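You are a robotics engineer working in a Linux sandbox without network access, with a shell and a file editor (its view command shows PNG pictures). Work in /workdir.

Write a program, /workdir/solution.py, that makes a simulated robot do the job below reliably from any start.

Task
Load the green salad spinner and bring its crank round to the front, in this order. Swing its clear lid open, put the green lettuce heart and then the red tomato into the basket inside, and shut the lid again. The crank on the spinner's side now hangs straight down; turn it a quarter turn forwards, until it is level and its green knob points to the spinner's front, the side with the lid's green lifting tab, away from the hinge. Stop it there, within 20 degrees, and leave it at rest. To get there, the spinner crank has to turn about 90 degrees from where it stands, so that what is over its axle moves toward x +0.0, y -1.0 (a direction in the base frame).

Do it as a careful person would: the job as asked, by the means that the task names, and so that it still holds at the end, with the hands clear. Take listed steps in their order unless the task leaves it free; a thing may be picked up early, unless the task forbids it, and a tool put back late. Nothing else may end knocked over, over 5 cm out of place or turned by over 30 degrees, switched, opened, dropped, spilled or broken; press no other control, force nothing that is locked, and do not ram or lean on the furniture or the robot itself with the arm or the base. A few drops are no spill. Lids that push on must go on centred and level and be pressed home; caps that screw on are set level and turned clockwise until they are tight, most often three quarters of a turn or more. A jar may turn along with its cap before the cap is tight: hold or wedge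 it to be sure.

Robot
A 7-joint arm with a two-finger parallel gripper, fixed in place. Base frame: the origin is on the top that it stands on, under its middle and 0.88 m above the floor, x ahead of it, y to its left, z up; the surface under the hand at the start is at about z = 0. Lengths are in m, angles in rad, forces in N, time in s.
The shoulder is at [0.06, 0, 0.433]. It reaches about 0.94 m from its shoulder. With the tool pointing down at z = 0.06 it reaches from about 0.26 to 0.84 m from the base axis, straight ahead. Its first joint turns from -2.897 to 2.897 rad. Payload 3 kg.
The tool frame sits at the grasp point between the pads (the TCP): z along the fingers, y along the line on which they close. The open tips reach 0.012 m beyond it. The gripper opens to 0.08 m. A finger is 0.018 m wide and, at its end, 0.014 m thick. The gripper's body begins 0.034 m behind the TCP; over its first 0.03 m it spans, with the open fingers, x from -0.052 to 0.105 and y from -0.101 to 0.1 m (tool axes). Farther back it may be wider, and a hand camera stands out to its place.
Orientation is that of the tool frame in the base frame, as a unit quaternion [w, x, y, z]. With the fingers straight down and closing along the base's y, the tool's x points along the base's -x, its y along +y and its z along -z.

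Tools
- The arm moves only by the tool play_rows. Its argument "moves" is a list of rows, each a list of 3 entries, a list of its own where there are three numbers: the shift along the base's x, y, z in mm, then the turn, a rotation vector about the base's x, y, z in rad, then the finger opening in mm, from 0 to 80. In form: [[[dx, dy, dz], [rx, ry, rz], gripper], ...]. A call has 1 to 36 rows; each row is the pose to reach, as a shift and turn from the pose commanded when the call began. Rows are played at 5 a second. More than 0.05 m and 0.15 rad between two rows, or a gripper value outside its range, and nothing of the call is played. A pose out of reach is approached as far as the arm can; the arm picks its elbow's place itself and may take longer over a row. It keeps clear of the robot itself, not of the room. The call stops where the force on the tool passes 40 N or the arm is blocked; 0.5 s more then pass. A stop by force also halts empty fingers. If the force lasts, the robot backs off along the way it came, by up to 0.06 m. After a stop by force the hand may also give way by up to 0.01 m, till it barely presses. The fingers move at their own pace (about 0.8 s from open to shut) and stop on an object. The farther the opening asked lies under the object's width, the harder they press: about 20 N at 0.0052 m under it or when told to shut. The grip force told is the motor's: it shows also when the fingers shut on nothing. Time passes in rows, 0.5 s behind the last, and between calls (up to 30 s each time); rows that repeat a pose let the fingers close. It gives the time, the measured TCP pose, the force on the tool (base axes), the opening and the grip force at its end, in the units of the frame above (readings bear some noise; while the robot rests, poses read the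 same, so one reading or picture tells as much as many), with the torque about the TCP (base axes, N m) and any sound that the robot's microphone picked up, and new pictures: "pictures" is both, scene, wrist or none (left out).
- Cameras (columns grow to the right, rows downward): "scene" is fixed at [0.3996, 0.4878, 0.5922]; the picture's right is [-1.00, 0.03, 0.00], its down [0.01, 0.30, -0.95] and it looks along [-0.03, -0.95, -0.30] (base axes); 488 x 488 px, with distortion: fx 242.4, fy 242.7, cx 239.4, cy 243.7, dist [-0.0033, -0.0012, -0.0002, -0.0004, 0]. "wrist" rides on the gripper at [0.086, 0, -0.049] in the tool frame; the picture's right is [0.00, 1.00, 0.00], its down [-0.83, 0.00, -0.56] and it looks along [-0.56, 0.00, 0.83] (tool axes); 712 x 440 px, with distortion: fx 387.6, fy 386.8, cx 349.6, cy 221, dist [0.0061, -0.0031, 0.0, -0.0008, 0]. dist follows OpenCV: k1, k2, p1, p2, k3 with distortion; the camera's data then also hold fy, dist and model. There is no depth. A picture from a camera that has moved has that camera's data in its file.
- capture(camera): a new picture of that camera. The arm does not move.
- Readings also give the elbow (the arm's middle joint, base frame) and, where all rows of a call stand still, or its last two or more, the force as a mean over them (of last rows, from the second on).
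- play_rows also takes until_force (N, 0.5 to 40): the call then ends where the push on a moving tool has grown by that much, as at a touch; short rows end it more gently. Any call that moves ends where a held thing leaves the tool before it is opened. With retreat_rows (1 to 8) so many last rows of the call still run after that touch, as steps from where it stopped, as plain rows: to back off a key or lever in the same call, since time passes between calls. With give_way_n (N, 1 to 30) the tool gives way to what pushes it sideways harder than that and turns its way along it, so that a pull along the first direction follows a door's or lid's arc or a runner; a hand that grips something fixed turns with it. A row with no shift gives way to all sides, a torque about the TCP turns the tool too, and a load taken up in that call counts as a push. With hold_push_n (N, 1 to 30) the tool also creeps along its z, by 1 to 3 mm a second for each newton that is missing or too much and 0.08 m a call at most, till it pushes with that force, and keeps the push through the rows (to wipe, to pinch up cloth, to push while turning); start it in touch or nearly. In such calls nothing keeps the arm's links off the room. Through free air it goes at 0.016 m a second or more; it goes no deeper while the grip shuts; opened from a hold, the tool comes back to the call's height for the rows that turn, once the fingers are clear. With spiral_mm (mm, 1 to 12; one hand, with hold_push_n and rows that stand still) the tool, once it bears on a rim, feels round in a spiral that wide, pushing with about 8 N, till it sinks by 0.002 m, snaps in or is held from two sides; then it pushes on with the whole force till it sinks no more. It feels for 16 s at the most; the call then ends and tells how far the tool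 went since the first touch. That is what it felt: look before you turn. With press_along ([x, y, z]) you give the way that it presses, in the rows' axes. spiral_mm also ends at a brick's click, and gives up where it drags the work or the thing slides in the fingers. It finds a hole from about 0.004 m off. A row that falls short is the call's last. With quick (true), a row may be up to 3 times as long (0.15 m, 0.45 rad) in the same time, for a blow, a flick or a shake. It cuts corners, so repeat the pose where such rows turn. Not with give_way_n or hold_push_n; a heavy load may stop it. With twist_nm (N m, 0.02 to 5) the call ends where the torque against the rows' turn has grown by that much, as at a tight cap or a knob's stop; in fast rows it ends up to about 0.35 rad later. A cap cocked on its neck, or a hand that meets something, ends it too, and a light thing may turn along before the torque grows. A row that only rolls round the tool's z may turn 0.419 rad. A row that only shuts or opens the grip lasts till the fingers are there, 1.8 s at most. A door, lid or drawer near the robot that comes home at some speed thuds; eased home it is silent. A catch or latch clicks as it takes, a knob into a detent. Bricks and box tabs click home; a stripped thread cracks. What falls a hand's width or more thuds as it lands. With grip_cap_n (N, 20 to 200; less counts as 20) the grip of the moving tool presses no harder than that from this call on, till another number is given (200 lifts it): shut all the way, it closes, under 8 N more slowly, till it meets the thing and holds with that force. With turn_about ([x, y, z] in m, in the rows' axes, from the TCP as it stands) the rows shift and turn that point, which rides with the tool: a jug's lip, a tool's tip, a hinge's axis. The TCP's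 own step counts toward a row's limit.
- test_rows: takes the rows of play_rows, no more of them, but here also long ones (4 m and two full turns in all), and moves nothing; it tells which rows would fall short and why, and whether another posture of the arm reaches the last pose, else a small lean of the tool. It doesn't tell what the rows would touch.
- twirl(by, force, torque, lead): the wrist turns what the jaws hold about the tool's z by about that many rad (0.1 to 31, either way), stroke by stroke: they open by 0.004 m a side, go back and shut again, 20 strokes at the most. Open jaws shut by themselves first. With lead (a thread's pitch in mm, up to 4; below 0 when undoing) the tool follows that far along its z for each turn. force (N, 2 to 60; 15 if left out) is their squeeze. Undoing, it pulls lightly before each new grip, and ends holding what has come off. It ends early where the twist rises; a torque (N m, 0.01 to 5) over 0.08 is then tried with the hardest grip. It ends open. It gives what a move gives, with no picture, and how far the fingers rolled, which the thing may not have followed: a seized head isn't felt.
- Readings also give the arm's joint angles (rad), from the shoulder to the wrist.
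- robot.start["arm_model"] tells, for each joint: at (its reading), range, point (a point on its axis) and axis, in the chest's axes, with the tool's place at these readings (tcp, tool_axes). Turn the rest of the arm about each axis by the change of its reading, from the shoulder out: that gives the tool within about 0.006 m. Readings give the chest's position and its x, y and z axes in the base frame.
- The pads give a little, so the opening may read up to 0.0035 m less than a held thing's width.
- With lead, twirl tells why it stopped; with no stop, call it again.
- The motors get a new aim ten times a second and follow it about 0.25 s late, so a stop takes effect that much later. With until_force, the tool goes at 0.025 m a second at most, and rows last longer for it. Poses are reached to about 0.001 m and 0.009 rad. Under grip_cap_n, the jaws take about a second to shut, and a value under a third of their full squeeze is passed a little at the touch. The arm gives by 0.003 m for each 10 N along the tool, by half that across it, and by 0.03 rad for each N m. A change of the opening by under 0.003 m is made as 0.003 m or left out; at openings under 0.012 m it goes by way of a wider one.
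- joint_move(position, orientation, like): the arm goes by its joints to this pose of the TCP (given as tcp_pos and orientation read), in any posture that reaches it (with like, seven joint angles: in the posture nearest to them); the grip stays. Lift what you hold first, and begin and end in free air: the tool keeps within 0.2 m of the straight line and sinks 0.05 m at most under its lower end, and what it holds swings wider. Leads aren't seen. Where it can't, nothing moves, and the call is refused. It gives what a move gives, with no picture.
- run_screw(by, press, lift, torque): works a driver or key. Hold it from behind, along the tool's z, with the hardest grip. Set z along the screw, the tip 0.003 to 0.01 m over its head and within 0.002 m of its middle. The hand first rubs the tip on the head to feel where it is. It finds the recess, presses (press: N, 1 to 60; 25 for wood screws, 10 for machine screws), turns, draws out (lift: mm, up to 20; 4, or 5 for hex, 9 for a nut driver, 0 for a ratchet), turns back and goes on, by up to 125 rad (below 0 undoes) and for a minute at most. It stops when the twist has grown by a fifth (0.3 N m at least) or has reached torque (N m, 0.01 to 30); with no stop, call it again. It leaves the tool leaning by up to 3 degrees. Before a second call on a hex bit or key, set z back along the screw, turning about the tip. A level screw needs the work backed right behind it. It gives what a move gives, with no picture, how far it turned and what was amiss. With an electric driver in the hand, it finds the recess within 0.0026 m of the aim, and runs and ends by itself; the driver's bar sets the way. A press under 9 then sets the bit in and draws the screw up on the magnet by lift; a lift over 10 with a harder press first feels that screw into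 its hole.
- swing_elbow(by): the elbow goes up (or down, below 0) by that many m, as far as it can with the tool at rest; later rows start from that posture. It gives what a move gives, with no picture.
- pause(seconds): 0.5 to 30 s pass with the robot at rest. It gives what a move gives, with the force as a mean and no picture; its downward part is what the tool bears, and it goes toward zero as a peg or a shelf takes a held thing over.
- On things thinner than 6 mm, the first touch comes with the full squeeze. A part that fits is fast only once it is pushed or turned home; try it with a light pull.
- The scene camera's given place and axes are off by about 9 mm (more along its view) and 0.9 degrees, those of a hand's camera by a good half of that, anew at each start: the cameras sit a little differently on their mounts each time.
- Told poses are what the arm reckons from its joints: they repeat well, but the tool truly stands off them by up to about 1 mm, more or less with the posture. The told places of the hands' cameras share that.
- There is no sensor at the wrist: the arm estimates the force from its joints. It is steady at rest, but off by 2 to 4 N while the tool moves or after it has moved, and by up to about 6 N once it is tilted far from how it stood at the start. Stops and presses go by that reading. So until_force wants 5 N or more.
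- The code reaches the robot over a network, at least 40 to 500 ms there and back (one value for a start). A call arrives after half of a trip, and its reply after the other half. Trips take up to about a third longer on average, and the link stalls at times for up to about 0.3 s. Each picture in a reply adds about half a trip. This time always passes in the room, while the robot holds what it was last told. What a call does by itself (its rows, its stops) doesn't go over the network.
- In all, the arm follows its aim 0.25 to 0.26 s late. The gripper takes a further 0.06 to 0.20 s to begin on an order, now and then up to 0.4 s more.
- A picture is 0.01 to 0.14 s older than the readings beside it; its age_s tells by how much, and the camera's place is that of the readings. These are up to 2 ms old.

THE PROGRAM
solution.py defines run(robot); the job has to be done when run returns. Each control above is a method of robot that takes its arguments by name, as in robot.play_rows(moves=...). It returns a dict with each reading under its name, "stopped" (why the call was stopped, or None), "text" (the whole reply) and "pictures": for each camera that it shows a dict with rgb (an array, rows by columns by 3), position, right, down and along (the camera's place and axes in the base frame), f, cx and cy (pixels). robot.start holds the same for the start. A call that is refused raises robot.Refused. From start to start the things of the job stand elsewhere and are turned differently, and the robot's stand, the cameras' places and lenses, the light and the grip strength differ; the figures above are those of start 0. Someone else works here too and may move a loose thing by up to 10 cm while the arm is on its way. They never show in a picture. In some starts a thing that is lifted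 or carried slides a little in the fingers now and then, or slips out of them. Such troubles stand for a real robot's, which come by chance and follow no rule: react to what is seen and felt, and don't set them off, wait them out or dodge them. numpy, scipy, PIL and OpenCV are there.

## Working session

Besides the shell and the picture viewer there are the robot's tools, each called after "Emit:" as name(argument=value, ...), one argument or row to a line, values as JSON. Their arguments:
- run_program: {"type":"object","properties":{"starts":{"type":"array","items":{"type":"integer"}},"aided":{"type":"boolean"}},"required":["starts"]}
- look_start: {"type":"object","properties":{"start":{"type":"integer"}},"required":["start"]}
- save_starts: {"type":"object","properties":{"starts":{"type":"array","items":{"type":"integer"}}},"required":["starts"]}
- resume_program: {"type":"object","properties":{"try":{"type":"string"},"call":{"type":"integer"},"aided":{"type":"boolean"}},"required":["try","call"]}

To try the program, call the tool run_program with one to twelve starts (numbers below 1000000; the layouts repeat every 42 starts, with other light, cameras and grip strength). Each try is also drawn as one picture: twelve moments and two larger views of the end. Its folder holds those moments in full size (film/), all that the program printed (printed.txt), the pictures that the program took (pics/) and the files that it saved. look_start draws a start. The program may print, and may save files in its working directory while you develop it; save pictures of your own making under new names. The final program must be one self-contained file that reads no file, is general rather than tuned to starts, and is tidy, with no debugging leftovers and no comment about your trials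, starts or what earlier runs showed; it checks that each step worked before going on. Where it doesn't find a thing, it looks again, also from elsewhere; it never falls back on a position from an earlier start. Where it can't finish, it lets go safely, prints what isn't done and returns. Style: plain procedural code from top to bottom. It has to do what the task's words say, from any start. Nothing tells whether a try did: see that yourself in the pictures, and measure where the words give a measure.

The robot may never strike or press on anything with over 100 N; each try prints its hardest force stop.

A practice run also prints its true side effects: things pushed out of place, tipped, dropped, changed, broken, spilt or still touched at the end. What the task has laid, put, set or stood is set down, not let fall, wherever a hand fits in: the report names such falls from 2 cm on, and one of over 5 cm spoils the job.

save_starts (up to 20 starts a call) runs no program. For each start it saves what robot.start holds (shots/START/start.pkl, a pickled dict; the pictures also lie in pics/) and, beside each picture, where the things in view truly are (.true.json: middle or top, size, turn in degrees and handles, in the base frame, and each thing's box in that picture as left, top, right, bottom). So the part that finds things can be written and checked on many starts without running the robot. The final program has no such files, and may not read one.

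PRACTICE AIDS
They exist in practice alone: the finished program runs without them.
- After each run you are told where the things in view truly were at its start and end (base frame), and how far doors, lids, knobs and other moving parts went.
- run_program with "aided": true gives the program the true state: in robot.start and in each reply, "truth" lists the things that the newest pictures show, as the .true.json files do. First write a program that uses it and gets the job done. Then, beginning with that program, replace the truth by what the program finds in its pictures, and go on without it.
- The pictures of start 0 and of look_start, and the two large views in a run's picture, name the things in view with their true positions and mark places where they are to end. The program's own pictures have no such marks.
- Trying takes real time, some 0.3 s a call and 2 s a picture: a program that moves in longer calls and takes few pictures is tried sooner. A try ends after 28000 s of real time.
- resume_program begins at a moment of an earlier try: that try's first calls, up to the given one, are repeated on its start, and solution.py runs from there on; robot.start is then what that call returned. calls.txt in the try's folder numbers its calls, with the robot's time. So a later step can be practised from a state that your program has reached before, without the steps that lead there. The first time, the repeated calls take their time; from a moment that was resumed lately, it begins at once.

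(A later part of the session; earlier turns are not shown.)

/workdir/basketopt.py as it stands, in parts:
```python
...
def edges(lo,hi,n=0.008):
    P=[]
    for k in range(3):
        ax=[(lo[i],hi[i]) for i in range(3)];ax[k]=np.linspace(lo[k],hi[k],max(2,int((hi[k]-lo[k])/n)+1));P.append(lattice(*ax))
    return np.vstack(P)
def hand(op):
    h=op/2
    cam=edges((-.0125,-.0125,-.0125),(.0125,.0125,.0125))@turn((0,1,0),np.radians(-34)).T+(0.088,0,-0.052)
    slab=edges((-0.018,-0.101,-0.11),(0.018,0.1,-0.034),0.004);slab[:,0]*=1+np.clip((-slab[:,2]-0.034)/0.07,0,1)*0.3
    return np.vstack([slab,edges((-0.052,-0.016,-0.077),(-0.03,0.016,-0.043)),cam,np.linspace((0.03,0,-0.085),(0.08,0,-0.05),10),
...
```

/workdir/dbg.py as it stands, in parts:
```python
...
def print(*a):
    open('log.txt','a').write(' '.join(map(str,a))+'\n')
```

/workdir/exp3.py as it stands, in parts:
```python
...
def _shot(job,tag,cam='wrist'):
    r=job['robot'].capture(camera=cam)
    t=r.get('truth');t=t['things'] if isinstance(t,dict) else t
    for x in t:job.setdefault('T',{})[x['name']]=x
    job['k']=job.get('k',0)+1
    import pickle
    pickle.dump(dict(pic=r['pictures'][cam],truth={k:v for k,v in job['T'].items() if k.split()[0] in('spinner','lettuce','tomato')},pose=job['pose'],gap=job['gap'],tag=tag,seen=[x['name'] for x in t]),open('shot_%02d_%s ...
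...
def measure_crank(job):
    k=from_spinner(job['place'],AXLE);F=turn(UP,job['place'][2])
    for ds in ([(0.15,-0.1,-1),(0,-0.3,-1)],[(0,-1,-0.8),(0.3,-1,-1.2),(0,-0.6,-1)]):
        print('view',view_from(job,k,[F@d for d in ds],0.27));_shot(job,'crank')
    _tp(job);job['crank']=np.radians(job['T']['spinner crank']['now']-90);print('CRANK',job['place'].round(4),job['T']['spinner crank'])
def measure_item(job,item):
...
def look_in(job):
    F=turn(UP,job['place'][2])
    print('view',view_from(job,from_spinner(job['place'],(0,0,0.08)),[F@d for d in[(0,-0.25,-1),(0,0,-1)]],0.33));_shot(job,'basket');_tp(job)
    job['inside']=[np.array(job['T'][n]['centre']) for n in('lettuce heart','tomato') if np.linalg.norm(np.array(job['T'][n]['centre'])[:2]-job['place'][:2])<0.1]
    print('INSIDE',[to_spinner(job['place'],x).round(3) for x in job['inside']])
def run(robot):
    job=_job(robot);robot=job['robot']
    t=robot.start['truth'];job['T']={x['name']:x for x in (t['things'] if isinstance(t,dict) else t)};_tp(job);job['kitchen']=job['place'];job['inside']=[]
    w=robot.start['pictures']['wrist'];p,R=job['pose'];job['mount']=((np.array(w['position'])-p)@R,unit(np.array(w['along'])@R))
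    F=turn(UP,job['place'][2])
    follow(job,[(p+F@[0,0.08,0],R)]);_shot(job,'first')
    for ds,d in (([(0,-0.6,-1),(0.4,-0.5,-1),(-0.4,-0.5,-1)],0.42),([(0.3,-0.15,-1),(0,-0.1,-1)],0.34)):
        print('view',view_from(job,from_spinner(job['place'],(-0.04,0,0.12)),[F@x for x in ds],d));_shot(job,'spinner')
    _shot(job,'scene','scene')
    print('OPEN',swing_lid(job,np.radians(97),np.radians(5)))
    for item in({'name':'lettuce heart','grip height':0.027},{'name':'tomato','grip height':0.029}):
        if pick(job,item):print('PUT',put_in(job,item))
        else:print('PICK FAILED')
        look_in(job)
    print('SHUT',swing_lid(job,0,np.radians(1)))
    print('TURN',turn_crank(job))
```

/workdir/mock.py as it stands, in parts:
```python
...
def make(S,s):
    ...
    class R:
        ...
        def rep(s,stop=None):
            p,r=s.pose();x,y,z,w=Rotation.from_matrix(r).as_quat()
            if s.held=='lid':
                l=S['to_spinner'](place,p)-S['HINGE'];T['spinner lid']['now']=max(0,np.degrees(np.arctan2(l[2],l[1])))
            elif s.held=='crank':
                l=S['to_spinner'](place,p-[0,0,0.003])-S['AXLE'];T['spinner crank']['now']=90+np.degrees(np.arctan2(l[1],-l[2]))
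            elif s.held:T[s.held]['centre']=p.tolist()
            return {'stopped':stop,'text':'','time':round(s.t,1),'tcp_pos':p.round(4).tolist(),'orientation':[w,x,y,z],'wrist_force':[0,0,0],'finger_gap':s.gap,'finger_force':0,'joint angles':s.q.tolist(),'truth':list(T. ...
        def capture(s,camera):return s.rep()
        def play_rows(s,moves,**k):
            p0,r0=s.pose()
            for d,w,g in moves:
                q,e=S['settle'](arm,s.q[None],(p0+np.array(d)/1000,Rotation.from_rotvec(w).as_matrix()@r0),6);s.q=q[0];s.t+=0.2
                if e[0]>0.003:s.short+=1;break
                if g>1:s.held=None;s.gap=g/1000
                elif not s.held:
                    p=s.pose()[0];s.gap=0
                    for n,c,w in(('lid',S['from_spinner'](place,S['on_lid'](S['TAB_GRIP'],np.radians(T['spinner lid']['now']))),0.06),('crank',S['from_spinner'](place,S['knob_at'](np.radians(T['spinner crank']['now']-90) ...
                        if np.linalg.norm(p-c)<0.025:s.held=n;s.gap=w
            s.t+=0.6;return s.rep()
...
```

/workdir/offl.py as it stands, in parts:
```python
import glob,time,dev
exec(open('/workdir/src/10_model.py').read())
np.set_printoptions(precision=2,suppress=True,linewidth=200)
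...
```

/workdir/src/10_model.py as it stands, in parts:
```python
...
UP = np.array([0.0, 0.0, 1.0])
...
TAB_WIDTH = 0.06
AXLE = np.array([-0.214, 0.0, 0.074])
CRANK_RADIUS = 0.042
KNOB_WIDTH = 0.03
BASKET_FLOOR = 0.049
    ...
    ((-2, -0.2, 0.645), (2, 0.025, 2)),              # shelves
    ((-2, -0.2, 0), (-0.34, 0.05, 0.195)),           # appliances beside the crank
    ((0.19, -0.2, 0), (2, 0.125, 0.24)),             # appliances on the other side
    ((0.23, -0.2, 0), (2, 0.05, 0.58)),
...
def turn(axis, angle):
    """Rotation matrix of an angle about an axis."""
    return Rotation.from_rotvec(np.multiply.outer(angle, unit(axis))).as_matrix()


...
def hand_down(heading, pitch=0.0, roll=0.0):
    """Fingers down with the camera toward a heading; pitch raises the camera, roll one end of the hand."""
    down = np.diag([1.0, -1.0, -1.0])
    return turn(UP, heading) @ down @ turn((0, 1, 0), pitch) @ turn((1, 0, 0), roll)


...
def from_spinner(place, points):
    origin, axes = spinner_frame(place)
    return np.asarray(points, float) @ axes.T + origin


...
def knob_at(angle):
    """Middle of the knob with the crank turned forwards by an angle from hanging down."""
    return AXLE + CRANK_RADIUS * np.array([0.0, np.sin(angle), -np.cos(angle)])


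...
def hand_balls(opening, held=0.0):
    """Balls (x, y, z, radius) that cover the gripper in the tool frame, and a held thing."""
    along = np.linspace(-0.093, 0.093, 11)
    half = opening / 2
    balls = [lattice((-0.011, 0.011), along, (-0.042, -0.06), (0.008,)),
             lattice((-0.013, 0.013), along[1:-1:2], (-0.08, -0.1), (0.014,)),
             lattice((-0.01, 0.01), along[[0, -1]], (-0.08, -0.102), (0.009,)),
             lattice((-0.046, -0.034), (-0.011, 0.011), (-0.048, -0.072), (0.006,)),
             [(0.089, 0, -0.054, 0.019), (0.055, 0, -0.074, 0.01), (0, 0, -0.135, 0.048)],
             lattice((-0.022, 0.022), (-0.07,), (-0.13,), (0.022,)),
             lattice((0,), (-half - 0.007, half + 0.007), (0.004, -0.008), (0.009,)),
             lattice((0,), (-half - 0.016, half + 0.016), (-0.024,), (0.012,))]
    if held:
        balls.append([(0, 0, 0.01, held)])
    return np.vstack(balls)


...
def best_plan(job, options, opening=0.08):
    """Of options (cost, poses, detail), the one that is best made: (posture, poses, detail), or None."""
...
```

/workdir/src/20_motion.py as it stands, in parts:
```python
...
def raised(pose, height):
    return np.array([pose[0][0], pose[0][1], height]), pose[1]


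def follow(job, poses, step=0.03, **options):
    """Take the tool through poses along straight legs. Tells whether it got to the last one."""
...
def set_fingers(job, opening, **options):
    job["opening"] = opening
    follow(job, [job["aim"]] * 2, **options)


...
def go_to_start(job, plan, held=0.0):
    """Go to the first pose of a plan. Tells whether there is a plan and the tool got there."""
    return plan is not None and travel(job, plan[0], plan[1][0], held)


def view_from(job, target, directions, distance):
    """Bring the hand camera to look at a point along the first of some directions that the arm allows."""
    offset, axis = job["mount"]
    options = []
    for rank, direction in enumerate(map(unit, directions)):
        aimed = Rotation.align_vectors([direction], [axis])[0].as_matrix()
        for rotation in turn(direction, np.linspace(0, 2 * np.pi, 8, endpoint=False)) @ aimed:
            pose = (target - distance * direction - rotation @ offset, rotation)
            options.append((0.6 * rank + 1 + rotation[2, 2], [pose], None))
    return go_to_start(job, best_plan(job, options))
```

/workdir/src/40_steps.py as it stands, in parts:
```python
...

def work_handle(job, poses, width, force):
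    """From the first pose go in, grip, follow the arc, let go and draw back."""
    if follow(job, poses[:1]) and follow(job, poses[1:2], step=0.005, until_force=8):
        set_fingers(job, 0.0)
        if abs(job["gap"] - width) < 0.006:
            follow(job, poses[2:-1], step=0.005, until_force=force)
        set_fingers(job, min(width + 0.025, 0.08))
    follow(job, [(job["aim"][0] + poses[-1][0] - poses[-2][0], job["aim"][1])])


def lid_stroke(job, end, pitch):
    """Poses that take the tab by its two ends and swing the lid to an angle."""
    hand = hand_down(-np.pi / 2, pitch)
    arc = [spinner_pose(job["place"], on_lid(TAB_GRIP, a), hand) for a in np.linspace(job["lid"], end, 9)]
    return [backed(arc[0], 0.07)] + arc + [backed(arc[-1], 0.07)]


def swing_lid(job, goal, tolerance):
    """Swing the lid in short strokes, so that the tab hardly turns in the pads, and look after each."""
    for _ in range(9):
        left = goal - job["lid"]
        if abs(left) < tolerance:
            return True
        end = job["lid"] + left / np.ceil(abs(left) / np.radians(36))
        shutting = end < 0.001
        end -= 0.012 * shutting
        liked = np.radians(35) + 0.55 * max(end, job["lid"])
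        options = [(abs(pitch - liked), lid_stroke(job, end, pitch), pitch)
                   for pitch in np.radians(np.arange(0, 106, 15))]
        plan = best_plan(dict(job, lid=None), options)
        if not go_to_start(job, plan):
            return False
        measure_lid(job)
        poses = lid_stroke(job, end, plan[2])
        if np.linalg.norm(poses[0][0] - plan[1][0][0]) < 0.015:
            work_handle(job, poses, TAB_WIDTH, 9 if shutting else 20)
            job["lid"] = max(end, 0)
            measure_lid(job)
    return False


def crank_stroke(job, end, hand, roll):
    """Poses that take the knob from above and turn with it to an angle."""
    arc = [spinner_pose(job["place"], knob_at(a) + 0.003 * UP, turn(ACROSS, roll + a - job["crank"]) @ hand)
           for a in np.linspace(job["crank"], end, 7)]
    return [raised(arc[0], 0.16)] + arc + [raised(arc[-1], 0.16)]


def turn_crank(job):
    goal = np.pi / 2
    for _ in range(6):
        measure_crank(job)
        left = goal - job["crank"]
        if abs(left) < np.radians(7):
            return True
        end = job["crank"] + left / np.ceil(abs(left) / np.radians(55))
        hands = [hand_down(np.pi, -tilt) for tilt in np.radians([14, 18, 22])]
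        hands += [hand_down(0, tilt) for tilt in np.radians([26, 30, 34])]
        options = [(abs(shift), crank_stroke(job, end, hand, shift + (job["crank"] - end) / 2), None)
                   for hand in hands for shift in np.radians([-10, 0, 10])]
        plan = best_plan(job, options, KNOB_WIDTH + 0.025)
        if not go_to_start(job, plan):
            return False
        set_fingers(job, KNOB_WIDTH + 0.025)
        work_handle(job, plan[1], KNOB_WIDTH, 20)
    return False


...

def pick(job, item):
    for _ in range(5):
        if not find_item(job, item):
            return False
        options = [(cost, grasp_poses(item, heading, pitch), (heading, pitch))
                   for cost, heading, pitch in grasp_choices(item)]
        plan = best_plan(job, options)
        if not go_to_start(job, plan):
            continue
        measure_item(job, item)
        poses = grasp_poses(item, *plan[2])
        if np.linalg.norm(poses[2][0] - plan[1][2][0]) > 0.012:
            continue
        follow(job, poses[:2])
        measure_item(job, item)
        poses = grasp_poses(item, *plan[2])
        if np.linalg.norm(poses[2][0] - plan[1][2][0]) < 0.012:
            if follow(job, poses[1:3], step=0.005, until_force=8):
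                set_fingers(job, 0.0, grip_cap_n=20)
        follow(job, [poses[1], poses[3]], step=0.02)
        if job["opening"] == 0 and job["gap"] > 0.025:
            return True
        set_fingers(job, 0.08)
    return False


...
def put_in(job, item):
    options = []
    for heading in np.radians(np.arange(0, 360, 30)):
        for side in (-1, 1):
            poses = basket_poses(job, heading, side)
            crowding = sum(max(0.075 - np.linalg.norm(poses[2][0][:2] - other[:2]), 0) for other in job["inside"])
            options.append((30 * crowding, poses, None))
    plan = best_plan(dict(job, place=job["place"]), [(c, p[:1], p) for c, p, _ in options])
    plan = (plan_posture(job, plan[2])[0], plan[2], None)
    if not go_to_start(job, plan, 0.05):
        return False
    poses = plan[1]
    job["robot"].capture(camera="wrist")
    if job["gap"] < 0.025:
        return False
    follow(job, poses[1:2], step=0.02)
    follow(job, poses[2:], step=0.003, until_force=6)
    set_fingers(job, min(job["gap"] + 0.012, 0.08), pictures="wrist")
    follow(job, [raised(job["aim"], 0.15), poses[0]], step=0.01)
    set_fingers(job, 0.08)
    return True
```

View /workdir/my/m.png

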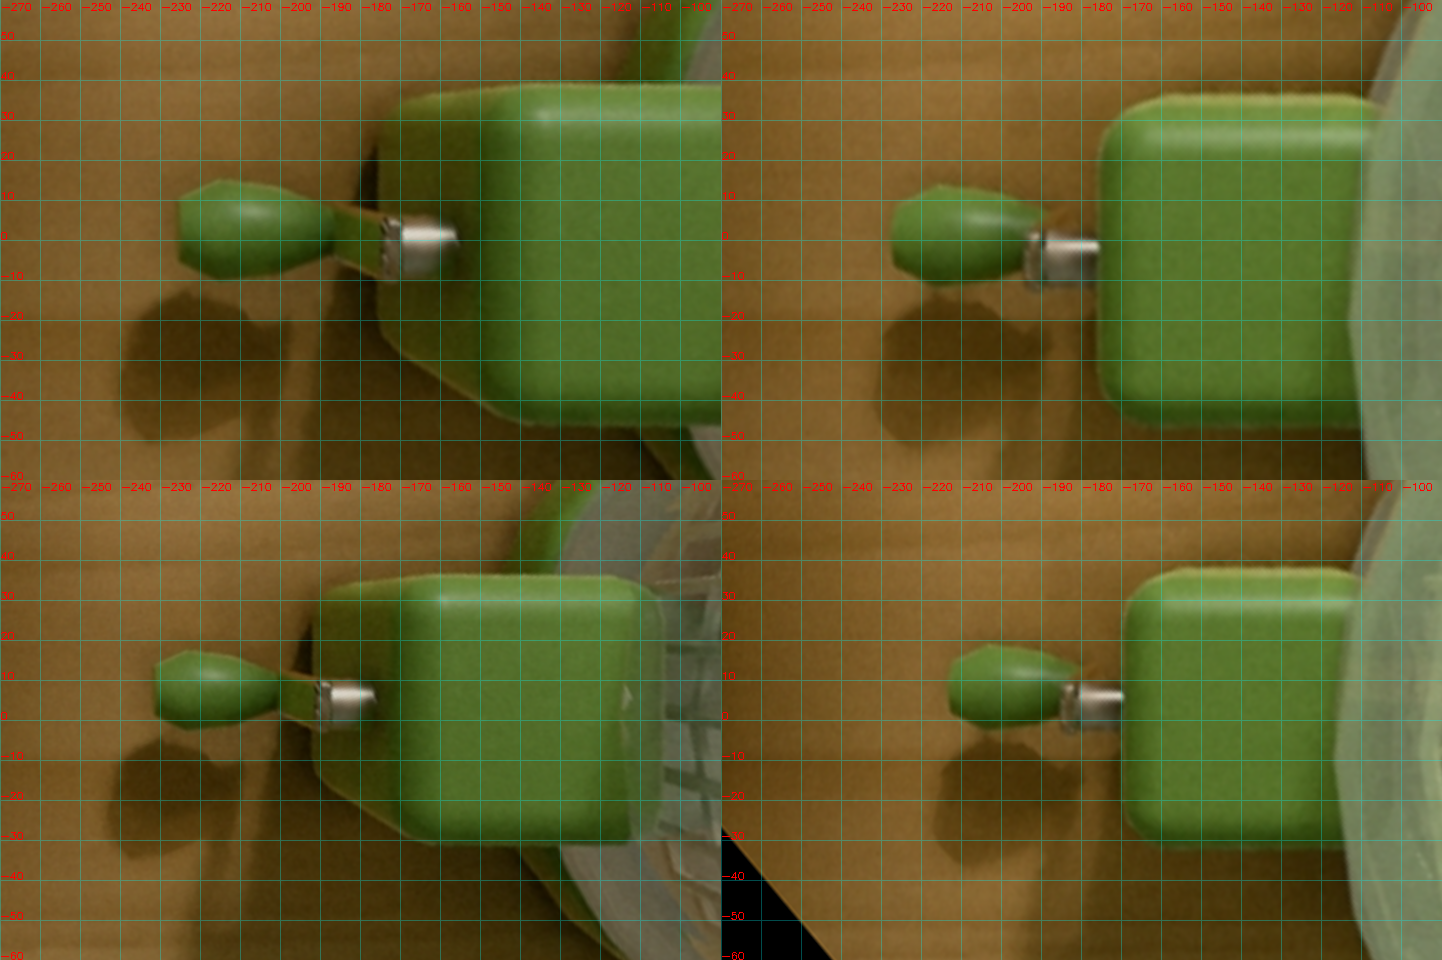

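```bash
cd /workdir; python3 - <<'E'
s=open('src/10_model.py').read()
s=s.replace("AXLE = np.array([-0.214, 0.0, 0.074])","AXLE = np.array([-0.216, 0.0, 0.074])").replace("KNOB_WIDTH = 0.03","KNOB_WIDTH = 0.024")
s=s.replace("""    ((-2, -0.2, 0), (-0.34, 0.05, 0.195)),           # appliances beside the crank
""","""    ((-2, -0.2, 0), (-0.34, 0.04, 0.1)),             # appliances beside the crank
    ((-2, -0.2, 0), (-0.347, 0.02, 0.195)),
""")
s=s.replace("(0.089, 0, -0.054, 0.019)","(0.089, 0, -0.054, 0.018)")
open('src/10_model.py','w').write(s)
s=open('src/20_motion.py').read()
a=s.index("def view_from")
s=s[:a]+'''def view_from(job, target, directions, distance, turned=False):
    """Bring the hand camera to look at a point, along an early one of some directions that the arm allows."""
    offset, axis = job["mount"]
    options = []
    for rank, direction in enumerate(map(unit, directions)):
        aimed = Rotation.align_vectors([direction], [axis])[0].as_matrix()
        for rotation in turn(direction, np.linspace(0, 2 * np.pi, 8, endpoint=False)) @ aimed:
            pose = (target - distance * direction - rotation @ offset, rotation)
            alike = rotation[:, 1] @ job["pose"][1][:, 1]
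            cost = 2 * max(alike + 0.4, 0) if turned else 0.2 * (1 - alike)
            options.append((cost + 0.6 * rank + 1 + rotation[2, 2], [pose], None))
    return go_to_start(job, best_plan(job, options))
'''
open('src/20_motion.py','w').write(s)
s=open('src/40_steps.py').read()
a=s.index("def work_handle");b=s.index("def lid_stroke")
s=s[:a]+'''def work_handle(job, way_in, arc, way_out, width, force):
    """Go in, grip a handle, take it along an arc, let go and draw back."""
    if follow(job, way_in) and follow(job, arc[:1], step=0.005, until_force=8):
        set_fingers(job, 0.0)
        if abs(job["gap"] - width) < 0.006:
            follow(job, arc[1:], step=0.005, until_force=force)
        set_fingers(job, min(width + 0.025, 0.08))
    follow(job, [(job["aim"][0] + way_out[0] - arc[-1][0], job["aim"][1])])


'''+s[b:]
s=s.replace("work_handle(job, poses, TAB_WIDTH, 9 if shutting else 20)","work_handle(job, poses[:1], poses[1:-1], poses[-1], TAB_WIDTH, 9 if shutting else 20)")
s=s.replace("return [raised(arc[0], 0.16)] + arc + [raised(arc[-1], 0.16)]","return [raised(arc[0], 0.25), raised(arc[0], 0.14)] + arc + [raised(arc[-1], 0.25)]")
s=s.replace("knob_at(a) + 0.003 * UP","knob_at(a) + 0.004 * UP")
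s=s.replace("""        hands = [hand_down(np.pi, -tilt) for tilt in np.radians([14, 18, 22])]
        hands += [hand_down(0, tilt) for tilt in np.radians([26, 30, 34])]
""","""        hands = [hand_down(np.pi, -tilt) for tilt in np.radians([12, 15, 18])]
""")
s=s.replace("work_handle(job, plan[1], KNOB_WIDTH, 20)","work_handle(job, plan[1][:2], plan[1][2:-1], plan[1][-1], KNOB_WIDTH, 20)")
s=s.replace("""                set_fingers(job, 0.0, grip_cap_n=20)
        follow(job, [poses[1], poses[3]], step=0.02)
        if job["opening"] == 0 and job["gap"] > 0.025:
            return True""","""                squeeze(job, item, plan[2][0])
        follow(job, [poses[1], poses[3]], step=0.02)
        if holding(job):
            return True""")
s=s.replace('''def pick(job, item):''','''def holding(job):
    return job["reply"]["finger_force"] > 2 and job["gap"] > 0.025


def squeeze(job, item, heading):
    """Close the fingers a little under the item's width: a full grip would bruise it."""
    skew = heading - item["heading"]
    set_fingers(job, np.hypot(item["length"] * np.sin(skew), item["width"] * np.cos(skew)) - 0.0085)
    while job["reply"]["finger_force"] < 5.5 and job["opening"] > 0.026:
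        set_fingers(job, job["opening"] - 0.0035)


def pick(job, item):''')
s=s.replace("""    if job["gap"] < 0.025:
        return False""","""    if not holding(job):
        set_fingers(job, 0.08)
        return False""")
s=s.replace("""    job["robot"].capture(camera="wrist")
""","""    _shot(job, "above")
""")
open('src/40_steps.py','w').write(s)
s=open('exp3.py').read()
s=s.replace("for ds in ([(0.15,-0.1,-1),(0,-0.3,-1)],[(0,-1,-0.8),(0.3,-1,-1.2),(0,-0.6,-1)]):","for ds in ([(0.3,-0.1,-1),(0.1,-0.2,-1)],[(0.15,-0.8,-1),(0.3,-0.6,-1),(0,-0.6,-1)]):")
s=s.replace("""    for ds,d in (([(0,-0.6,-1),(0.4,-0.5,-1),(-0.4,-0.5,-1)],0.42),([(0.3,-0.15,-1),(0,-0.1,-1)],0.34)):
        print('view',view_from(job,from_spinner(job['place'],(-0.04,0,0.12)),[F@x for x in ds],d));_shot(job,'spinner')
""","""    for t,ds,d,tu in (((-0.03,0,0.12),[(0,-0.7,-1),(0.4,-0.6,-1),(-0.4,-0.6,-1),(0,-0.35,-1)],0.42,False),((-0.04,0,0.12),[(0.25,-0.1,-1),(0,-0.1,-1)],0.34,True),((0,0.12,0.166),[(0,-0.15,-1),(0,0.3,-1)],0.18,True)):
        print('view',view_from(job,from_spinner(job['place'],t),[F@x for x in ds],d,tu));_shot(job,'spinner')
""")
s=s.replace("{'name':'lettuce heart','grip height':0.027},{'name':'tomato','grip height':0.029}","{'name':'lettuce heart','grip height':0.027,'length':0.081,'width':0.05},{'name':'tomato','grip height':0.029,'length':0.06,'width':0.06}")
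s=s.replace("""        if pick(job,item):print('PUT',put_in(job,item))
        else:print('PICK FAILED')
        look_in(job)
""","""      for k in range(3):
        n=len(job['inside'])
        if pick(job,item):print('PUT',put_in(job,item))
        else:print('PICK FAILED')
        look_in(job)
        if len(job['inside'])>n:break
""")
s=s.replace("print('CRANK',job['place'].round(4),job['T']['spinner crank'])","print('CRANK',job['place'].round(4),job['T']['spinner crank']['now'])")
open('exp3.py','w').write(s)
s=open('mock.py').read()
s=s.replace("if g>1:s.held=None;s.gap=g/1000\n                elif not s.held:","if s.held and g/1000>s.gap:s.held=None\n                if not s.held:")
s=s.replace("p=s.pose()[0];s.gap=0\n","p=s.pose()[0];s.gap=g/1000\n").replace("if np.linalg.norm(p-c)<0.025:s.held","if np.linalg.norm(p-c)<0.025 and g/1000<w:s.held").replace(",0.03),('tomato'",",0.024),('tomato'").replace("'finger_force':0,","'finger_force':9*bool(s.held),").replace("p-[0,0,0.003]","p-[0,0,0.004]")
open('mock.py','w').write(s)
E
cat src/*.py dbg.py exp3.py > solution.py; python3 mock.py /workdir/solution.py 0 1 9 10 & python3 mock.py /workdir/solution.py 17 27 39 19; wait
```

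```text
0 cpu 12 sim 244 way 34.0 short 0 ['OPEN True', 'PUT True', 'PUT True', 'SHUT True', 'TURN True']
17 cpu 15 sim 248 way 33.6 short 0 ['OPEN True', 'PUT True', 'PUT True', 'SHUT True', 'TURN True']
1 cpu 19 sim 268 way 44.1 short 0 ['OPEN True', 'PUT True', 'PUT True', 'SHUT True', 'TURN True']
27 cpu 24 sim 282 way 43.8 short 0 ['OPEN True', 'PUT True', 'PUT True', 'SHUT True', 'TURN True']
9 cpu 13 sim 244 way 36.9 short 0 ['OPEN True', 'PUT True', 'PUT True', 'SHUT True', 'TURN True']
10 cpu 16 sim 258 way 38.0 short 0 ['OPEN True', 'PUT True', 'PUT True', 'SHUT True', 'TURN True']
39 cpu 25 sim 282 way 43.8 short 0 ['OPEN True', 'PUT True', 'PUT True', 'SHUT True', 'TURN True']
19 cpu 17 sim 267 way 38.7 short 0 ['OPEN True', 'PUT True', 'PUT True', 'SHUT True', 'TURN True']
```

Emit:
run_program(
  starts=[0,1,10,17],
  aided=true,
)

```text
start 0: the program ran to its end; ended at 283 s after 153 calls; force stops 0; side effects: none; picture: runs/016_start0/film.png
truly, at the start (base frame, m): spinner lid middle [0.28, -0.477, 0.168], turned to -0.0 degrees (shut 0.0, open 100.0); lettuce heart middle [0.183, -0.18, 0.024], turned -175.0 degrees; tomato middle [0.544, -0.093, 0.024], turned 118.0 degrees; spinner crank middle [0.08, -0.48, 0.042], turned to 90.0 degrees (shut 0.0, open 360.0); vanilla bottle middle [-0.113, -0.516, 0.735], turned 175.0 degrees; pumpkin can middle [-0.007, -0.535, 0.735], turned -175.0 degrees; sprinkles jar middle [-0.197, -0.516, 0.73], turned -180.0 degrees; pumpkin can middle [0.109, -0.534, 0.735], turned -176.0 degrees; cocoa can middle [0.23, -0.535, 0.74], turned -179.0 degrees; pumpkin middle [-0.064, -0.545, 1.033], turned -177.0 degrees; baking powder can middle [0.339, -0.529, 0.725], turned 177.0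 degrees
truly, at the end (base frame, m): spinner lid middle [0.28, -0.479, 0.168], turned to -0.0 degrees (shut 0.0, open 100.0); lettuce heart middle [0.314, -0.452, 0.065], turned -75.0 degrees; spinner basket inside top [0.28, -0.482, 0.049], turned 0.0 degrees; tomato middle [0.231, -0.501, 0.073], turned -60.0 degrees; spinner crank middle [0.081, -0.448, 0.074], turned to 179.9 degrees (shut 0.0, open 360.0); hand coffee mill middle [-0.12, -0.52, 0.095], turned 180.0 degrees; coffee mill drawer middle [-0.12, -0.491, 0.035], slid to 0.0 (shut 0.0, open 0.085); spinner basket middle [0.28, -0.482, 0.085], turned to 899.6 degrees (shut 0.0, open 360.0); side plate middle [0.0, -0.23, 0.011], turned 180.0 degrees; salad spinner middle [0.254, -0.492, 0.085], turned 180.0 degrees; coffee mill crank middle [-0.219, -0.562, 0.104], turned to 0.7 degrees (shut 0.0, open 360.0); orange half middle [0.265, -0.238, 0.024], turned 180.0 degrees; chopping board middle [0.3, -0.218, 0.004], turned 180.0 degrees; orange half middle [0.345, -0.198, 0.024], turned 180.0 degrees; prep bowl middle [-0.3, -0.23, 0.031], turned 180.0 degrees
truly, parts that move: spinner lid turns from 0 (shut) to 100 (open) degrees: -0 at the start, -0 to 97.1 on the way, -0 at the end; spinner crank turns from 0 (shut) to 360 (open) degrees: 90 at the start, 90 to 179.9 on the way, 179.9 at the end; spinner basket turns from 0 (shut) to 360 (open) degrees: 450 at the start, 450 to 899.6 on the way, 899.6 at the end; coffee mill drawer slides from 0 (shut) to 85 (open) mm: 0 at the start, 0 to 0 on the way, 0 at the end; citrus press lever turns from -75 (shut) to 6 (open) degrees: -74.9 at the start, -74.9 to -74.9 on the way, -74.9 at the end; baking bench third drawer slides from 0 (shut) to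 360 (open) mm: 0 at the start, 0 to 0 on the way, 0 at the end; baking bench second drawer slides from 0 (shut) to 360 (open) mm: 0 at the start, 0 to 0 on the way, 0 at the end; waffle iron dial turns from 0 (shut) to 60 (open) degrees: 0 at the start, 0 to 0 on the way, 0 at the end

start 1: the program ran to its end; ended at 471 s after 297 calls; force stops 5, the hardest at 48 N; side effects: side plate was pushed out of place; picture: runs/016_start1/film.png
truly, at the start (base frame, m): spinner lid middle [0.23, -0.477, 0.168], turned to -0.0 degrees (shut 0.0, open 100.0); lettuce heart middle [0.133, -0.18, 0.024], turned -175.0 degrees; tomato middle [0.49, -0.001, 0.024], turned 164.0 degrees; spinner crank middle [0.03, -0.48, 0.042], turned to 90.0 degrees (shut 0.0, open 360.0); sprinkles jar middle [-0.247, -0.516, 0.73], turned -180.0 degrees; nutmeg jar middle [-0.332, -0.517, 0.73], turned -177.0 degrees; pumpkin can middle [0.059, -0.533, 0.735], turned -176.0 degrees; cloves jar middle [-0.417, -0.518, 0.73], turned 175.0 degrees; cocoa can middle [0.18, -0.535, 0.74], turned -179.0 degrees
truly, at the end (base frame, m): spinner lid middle [0.23, -0.476, 0.168], turned to -0.0 degrees (shut 0.0, open 100.0); lettuce heart middle [0.066, -0.29, 0.013], turned 101.0 degrees; tomato middle [0.182, -0.494, 0.073], turned 106.0 degrees; spinner crank middle [0.031, -0.445, 0.074], turned to 179.8 degrees (shut 0.0, open 360.0); spinner basket middle [0.23, -0.478, 0.085], turned to 899.0 degrees (shut 0.0, open 360.0); hand coffee mill middle [-0.17, -0.52, 0.095], turned 180.0 degrees; coffee mill drawer middle [-0.17, -0.491, 0.035], slid to 0.0 (shut 0.0, open 0.085); salad spinner middle [0.204, -0.488, 0.085], turned 180.0 degrees;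 bean cup middle [-0.21, -0.25, 0.03], turned 180.0 degrees; orange half middle [0.217, -0.239, 0.024], turned 179.0 degrees; coffee mill crank middle [-0.269, -0.562, 0.104], turned to 0.7 degrees (shut 0.0, open 360.0); chopping board middle [0.25, -0.218, 0.004], turned 180.0 degrees; orange half middle [0.295, -0.198, 0.024], turned 180.0 degrees; prep bowl middle [-0.35, -0.23, 0.031], turned 180.0 degrees
truly, parts that move: spinner lid turns from 0 (shut) to 100 (open) degrees: -0 at the start, -0 to 97.1 on the way, -0 at the end; spinner crank turns from 0 (shut) to 360 (open) degrees: 90 at the start, 89.8 to 179.8 on the way, 179.8 at the end; citrus press lever turns from -75 (shut) to 6 (open) degrees: -74.9 at the start, -74.9 to -74.9 on the way, -74.9 at the end; spinner basket turns from 0 (shut) to 360 (open) degrees: 450 at the start, 448.8 to 899 on the way, 899 at the end; coffee mill drawer slides from 0 (shut) to 85 (open) mm: 0 at the start, 0 to 0 on the way, 0 at the end; coffee mill crank turns from 0 (shut) to 360 (open) degrees: 0.7 at the start, 0.7 to 0.7 on the way, 0.7 at the end; baking bench third drawer slides from 0 (shut) to 360 (open) mm: 0 at the start, 0 to 0 on the way, 0 at the end; baking bench fourth drawer slides from 0 (shut) to 360 (open) mm: 0 at the start, 0 to 0 on the way, 0 at the end

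start 10: the program ran to its end; ended at 142 s after 91 calls; force stops 3, the hardest at 75 N; side effects: none; picture: runs/016_start10/film.png
truly, at the start (base frame, m): spinner lid middle [0.477, -0.12, 0.168], turned to -0.0 degrees (shut 0.0, open 100.0); lettuce heart middle [0.18, -0.217, 0.024], turned -85.0 degrees; spinner basket inside top [0.48, -0.12, 0.049], turned 180.0 degrees; tomato middle [0.074, -0.227, 0.024], turned -52.0 degrees; spinner crank middle [0.48, -0.319, 0.042], turned to 90.0 degrees (shut 0.0, open 360.0); baking powder can middle [0.529, -0.061, 0.725], turned -93.0 degrees; cocoa can middle [0.535, -0.17, 0.74], turned -89.0 degrees; pumpkin can middle [0.533, -0.29, 0.735], turned -86.0 degrees; waffle mix box middle [0.52, 0.08, 0.78], turned -91.0 degrees; pumpkin can middle [0.535, -0.407, 0.735], turned -85.0 degrees; citrus press lever middle [0.508, 0.16, 0.367], turned to -74.9 degrees (shut -75.0, open 6.0)
truly, at the end (base frame, m): spinner lid middle [0.493, -0.119, 0.168], turned to -0.0 degrees (shut 0.0, open 100.0); spinner basket inside top [0.496, -0.119, 0.049], turned 88.0 degrees; tomato middle [0.542, -0.159, 0.202], turned -34.0 degrees; spinner crank middle [0.452, -0.317, 0.074], turned to 179.7 degrees (shut 0.0, open 360.0); hand coffee mill middle [0.52, -0.52, 0.095], turned -90.0 degrees; coffee mill drawer middle [0.491, -0.52, 0.035], slid to 0.0 (shut 0.0, open 0.085); spinner basket middle [0.496, -0.119, 0.085], turned to 898.6 degrees (shut 0.0, open 360.0); side plate middle [0.23, -0.4, 0.011], turned -90.0 degrees; salad spinner middle [0.505, -0.146, 0.085], turned -93.0 degrees; bean cup middle [0.25, -0.56, 0.03], turned -90.0 degrees; coffee mill crank middle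 [0.562, -0.619, 0.104], turned to 0.7 degrees (shut 0.0, open 360.0); orange half middle [0.238, -0.135, 0.024], turned -90.0 degrees; chopping board middle [0.218, -0.1, 0.004], turned -90.0 degrees; orange half middle [0.198, -0.055, 0.024], turned -90.0 degrees
truly, parts that move: spinner lid turns from 0 (shut) to 100 (open) degrees: -0 at the start, -0 to -0 on the way, -0 at the end; spinner crank turns from 0 (shut) to 360 (open) degrees: 90 at the start, 89.8 to 179.7 on the way, 179.7 at the end; citrus press lever turns from -75 (shut) to 6 (open) degrees: -74.9 at the start, -74.9 to -74.9 on the way, -74.9 at the end; spinner basket turns from 0 (shut) to 360 (open) degrees: 450 at the start, 449.2 to 898.6 on the way, 898.6 at the end; coffee mill drawer slides from 0 (shut) to 85 (open) mm: 0 at the start, 0 to 0 on the way, 0 at the end; coffee mill crank turns from 0 (shut) to 360 (open) degrees: 0.7 at the start, 0.7 to 0.7 on the way, 0.7 at the end

start 17: the program ran to its end; ended at 501 s after 280 calls; force stops 0; side effects: none; picture: runs/016_start17/film.png
truly, at the start (base frame, m): spinner lid middle [0.477, 0.28, 0.168], turned to -0.0 degrees (shut 0.0, open 100.0); lettuce heart middle [0.18, 0.183, 0.024], turned -85.0 degrees; spinner basket inside top [0.48, 0.28, 0.049], turned 180.0 degrees; tomato middle [0.008, 0.529, 0.024], turned -49.0 degrees; spinner crank middle [0.48, 0.081, 0.042], turned to 90.0 degrees (shut 0.0, open 360.0); baking powder can middle [0.529, 0.339, 0.725], turned -93.0 degrees; cocoa can middle [0.535, 0.23, 0.74], turned -89.0 degrees; pumpkin can middle [0.533, 0.11, 0.735], turned -86.0 degrees; waffle mix box middle [0.52, 0.48, 0.78], turned -91.0 degrees; pumpkin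 can middle [0.535, -0.007, 0.735], turned -85.0 degrees; corn starch box middle [0.521, 0.633, 0.75], turned -93.0 degrees; citrus press lever middle [0.508, 0.56, 0.367], turned to -74.9 degrees (shut -75.0, open 6.0); vanilla bottle middle [0.516, -0.113, 0.735], turned -95.0 degrees
truly, at the end (base frame, m): spinner lid middle [0.476, 0.281, 0.168], turned to -0.0 degrees (shut 0.0, open 100.0); lettuce heart middle [0.18, 0.183, 0.024], turned -85.0 degrees; tomato middle [0.492, 0.238, 0.073], turned -18.0 degrees; spinner crank middle [0.445, 0.082, 0.075], turned to 180.2 degrees (shut 0.0, open 360.0); hand coffee mill middle [0.52, -0.12, 0.095], turned -90.0 degrees; coffee mill drawer middle [0.491, -0.12, 0.035], slid to 0.0 (shut 0.0, open 0.085); coffee mill crank middle [0.562, -0.219, 0.104], turned to 0.7 degrees (shut 0.0, open 360.0); side plate middle [0.23, 0.0, 0.011], turned -90.0 degrees; bean cup middle [0.25, -0.16, 0.03], turned -90.0 degrees; spinner basket middle [0.479, 0.281, 0.085], turned to 901.0 degrees (shut 0.0, open 360.0); salad spinner middle [0.489, 0.255, 0.085], turned -91.0 degrees; orange half middle [0.23, 0.244, 0.024], turned -89.0 degrees; prep bowl middle [0.23, -0.3, 0.031], turned -90.0 degrees; chopping board middle [0.218, 0.3, 0.004], turned -90.0 degrees
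truly, parts that move: spinner lid turns from 0 (shut) to 100 (open) degrees: -0 at the start, -0 to 97 on the way, -0 at the end; spinner crank turns from 0 (shut) to 360 (open) degrees: 90 at the start, 89.9 to 180.2 on the way, 180.2 at the end; citrus press lever turns from -75 (shut) to 6 (open) degrees: -74.9 at the start, -74.9 to -74.9 on the way, -74.9 at the end; spinner basket turns from 0 (shut) to 360 (open) degrees: 450 at the start, 449.5 to 901.2 on the way, 901 at the end; coffee mill drawer slides from 0 (shut) to 85 (open) mm: 0 at the start, 0 to 0 on the way, 0 at the end; coffee mill crank turns from 0 (shut) to 360 (open) degrees: 0.7 at the start, 0.7 to 0.7 on the way, 0.7 at the end
```

```bash
cd /workdir
echo ---10; cut -c1-230 runs/016_start10/log.txt | head -22; echo ---1; grep -n -m1 -A26 ITEM runs/016_start1/log.txt | cut -c1-220 | sed 's/ q \[[^]]*\]//'; echo ---17;  grep -m1 -A14 ITEM runs/016_start17/log.txt | cut -c1-220 | sed 's/ q \[[^]]*\]//'
```

```text
---10
#1 play_ t 1.2 p [0.3139, -0.1148, 0.6113] q [-0.19, -0.87, -0.14, 2.34, -0.1, 1.67, -0.29] F [0.5, 0.6, -0.1] gap 0.0801 0.1   
#3 joint t 3.2 p [0.3271, -0.1557, 0.4159] q [0.33, -1.06, -0.79, 2.74, -0.61, 1.34, 0.13] F [0.5, 0.3, 0.5] gap 0.0801 0.1 dlike 0.01  
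view True
#5 joint t 6.2 p [0.3425, -0.1683, 0.4293] q [0.04, -0.73, -0.66, 2.61, -0.1, 1.28, 0.2] F [0.1, -0.4, -0.1] gap 0.0801 0.1 dlike 0.01  
#6 joint t 7.7 p [0.3901, -0.2079, 0.4209] q [-0.24, -0.4, -0.53, 2.49, 0.39, 1.21, 0.26] F [-0.9, 0.6, 0.3] gap 0.0801 0.1 dlike 0.01  
#7 joint t 9.6 p [0.4223, -0.2479, 0.3518] q [-0.89, -0.11, 0.0, 2.49, 0.95, 1.14, 1.02] F [-0.6, 1.0, 0.3] gap 0.0801 0.1 dlike 0.04  
view True
#9 joint t 11.4 p [0.4007, -0.1596, 0.291] q [-0.72, -0.08, 0.13, 2.53, 0.41, 1.1, 0.4] F [-0.5, -0.3, -1.9] gap 0.0801 0.1 dlike 0.14  
#10 joint t 13.0 p [0.3905, -0.1198, 0.2619] q [-0.55, -0.04, 0.26, 2.57, -0.13, 1.05, -0.21] F [0.8, -1.1, -0.9] gap 0.0801 0.2 dlike 0.28  
view True
#13 joint t 15.4 p [0.359, -0.1962, 0.3422] q [-0.13, -0.38, -0.3, 2.68, -0.52, 1.06, -1.04] F [1.7, 0.6, -0.2] gap 0.0801 0.0 dlike 0.01  
#14 joint t 17.4 p [0.3384, -0.2092, 0.3323] q [0.27, -0.69, -0.85, 2.79, -0.9, 1.06, -1.88] F [1.9, -0.2, 0.1] gap 0.0801 0.0 dlike 0.03  
#15 joint_move REFUSED it found no way there; nothing moved
OPEN False
#16 joint t 19.6 p [0.2584, -0.257, 0.3277] q [-0.34, -0.41, -0.43, 2.72, -0.5, 1.14, -0.99] F [0.7, 0.7, 0.3] gap 0.0801 0.0 dlike 0.00  
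#17 joint t 21.6 p [0.2119, -0.2481, 0.2743] q [-0.94, -0.13, -0.02, 2.65, -0.11, 1.22, -0.11] F [0.5, -1.5, -0.8] gap 0.0801 0.0 dlike 0.02  
view True
ITEM [0.18, -0.217, 0.024] -85.0
#19 joint t 23.2 p [0.1825, -0.2492, 0.1702] q [-1.28, 0.2, 0.06, 2.64, 0.2, 1.0, 0.11] F [0.2, -1.0, 0.0] gap 0.0801 0.0 dlike 0.02  
ITEM [0.18, -0.217, 0.024] -85.0
#21 play_ t 24.9 p [0.183, -0.249, 0.0651] q [-1.25, 0.55, 0.05, 2.54, 0.23, 0.75, 0.06] F [-0.4, -0.6, -0.4] gap 0.0801 0.1   
ITEM [0.18, -0.217, 0.024] -85.0
---1
51:ITEM [0.133, -0.18, 0.024] -175.0
52-#52 joint t 91.6 p [0.165, -0.1952, 0.1701] F [2.3, 1.0, 4.4] gap 0.0799 0.1 dlike 0.02  
53-ITEM [0.133, -0.18, 0.024] -175.0
54-#54 play_ t 93.3 p [0.1647, -0.1952, 0.0622] F [2.3, 2.3, 3.6] gap 0.0799 0.1   
55-ITEM [0.133, -0.18, 0.024] -175.0
56-#56 play_ t 96.1 p [0.1405, -0.1838, 0.0369] F [3.9, 0.7, 3.2] gap 0.0799 0.0  stopped in row 11: the force on the tool passed its limit at 40 N (the readings  {'stops s
57-#57 play_ t 98.7 p [0.1647, -0.1945, 0.2201] F [3.8, 2.8, 2.5] gap 0.0799 0.0   {'stops so far': '1, the hardest at 40 N'}
58-#58 play_ t 99.7 p [0.1649, -0.1946, 0.2201] F [3.7, 2.3, 2.9] gap 0.0799 0.0   {'stops so far': '1, the hardest at 40 N'}
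59-#59 joint t 101.1 p [0.1643, -0.2094, 0.2751] F [2.3, 0.3, 0.8] gap 0.0799 0.1 dlike 0.01  {'stops so far': '1, the hardest at 40 N'}
60-view True
61-ITEM [0.133, -0.18, 0.024] -175.0
62-#61 joint t 103.2 p [0.1652, -0.1952, 0.1702] F [1.6, 0.3, 2.9] gap 0.0799 0.0 dlike 0.01  {'stops so far': '1, the hardest at 40 N'}
63-ITEM [0.133, -0.18, 0.024] -175.0
64-#63 play_ t 104.8 p [0.1652, -0.1946, 0.0624] F [3.6, 0.5, 0.5] gap 0.0799 0.1   {'stops so far': '1, the hardest at 40 N'}
65-ITEM [0.133, -0.18, 0.024] -175.0
66-#65 play_ t 107.6 p [0.1435, -0.1847, 0.0393] F [1.6, 2.0, 2.7] gap 0.0799 0.0  stopped in row 10: the force on the tool changed by as much as was asked; the co {'stops
67-#66 play_ t 110.2 p [0.1652, -0.1948, 0.2202] F [4.0, 0.0, -0.9] gap 0.0799 0.1   {'stops so far': '1, the hardest at 40 N'}
68-#67 play_ t 111.2 p [0.1654, -0.1949, 0.2197] F [3.9, 0.4, -0.9] gap 0.0799 0.1   {'stops so far': '1, the hardest at 40 N'}
69-#68 joint t 112.6 p [0.1639, -0.2089, 0.2751] F [4.1, 2.2, 0.0] gap 0.0799 0.0 dlike 0.01  {'stops so far': '1, the hardest at 40 N'}
70-view True
71-ITEM [0.133, -0.18, 0.024] -175.0
72-#70 joint t 114.7 p [0.1653, -0.1947, 0.1701] F [1.3, 1.3, 1.8] gap 0.0799 0.1 dlike 0.00  {'stops so far': '1, the hardest at 40 N'}
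73-ITEM [0.133, -0.18, 0.024] -175.0
74-#72 play_ t 116.4 p [0.1652, -0.1948, 0.0624] F [1.9, 1.4, 0.9] gap 0.0799 0.0   {'stops so far': '1, the hardest at 40 N'}
75-ITEM [0.133, -0.18, 0.024] -175.0
76-#74 play_ t 119.2 p [0.1426, -0.1843, 0.038] F [3.1, 0.4, 2.2] gap 0.0799 0.0  stopped in row 11: the force on the tool passed its limit at 40 N (the readings  {'stops 
77-#75 play_ t 121.7 p [0.1648, -0.1948, 0.2204] F [4.1, 0.6, -0.5] gap 0.0799 0.0   {'stops so far': '2, the hardest at 40 N'}
---17
ITEM [0.18, 0.183, 0.024] -85.0
#46 joint t 90.0 p [0.1963, 0.2183, 0.1698] F [1.2, 1.3, -4.0] gap 0.0799 0.1 dlike 0.04  
ITEM [0.18, 0.183, 0.024] -85.0
#48 play_ t 92.4 p [0.1959, 0.2181, 0.059] F [2.2, 1.5, -2.2] gap 0.0799 0.1   
ITEM [0.18, 0.183, 0.024] -85.0
#50 play_ t 95.0 p [0.1911, 0.2072, 0.0499] F [1.9, 0.3, -0.3] gap 0.0799 0.1  stopped in row 6: the force on the tool changed by as much as was asked; the com 
#51 play_ t 97.9 p [0.1961, 0.2177, 0.2202] F [2.3, 1.1, -4.8] gap 0.0799 0.0   
#52 play_ t 99.1 p [0.1961, 0.2177, 0.2198] F [2.5, 1.0, -4.9] gap 0.0799 0.1   
#53 joint t 100.8 p [0.2101, 0.2147, 0.2749] F [0.5, 1.4, -2.7] gap 0.0799 0.0 dlike 0.02  
view True
ITEM [0.18, 0.183, 0.024] -85.0
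#55 joint t 103.3 p [0.1962, 0.2176, 0.1694] F [2.1, 1.1, -1.9] gap 0.0799 0.1 dlike 0.04  
ITEM [0.18, 0.183, 0.024] -85.0
#57 play_ t 105.7 p [0.1964, 0.2181, 0.0588] F [-0.1, 0.3, -1.1] gap 0.0799 0.1   
ITEM [0.18, 0.183, 0.024] -85.0
```

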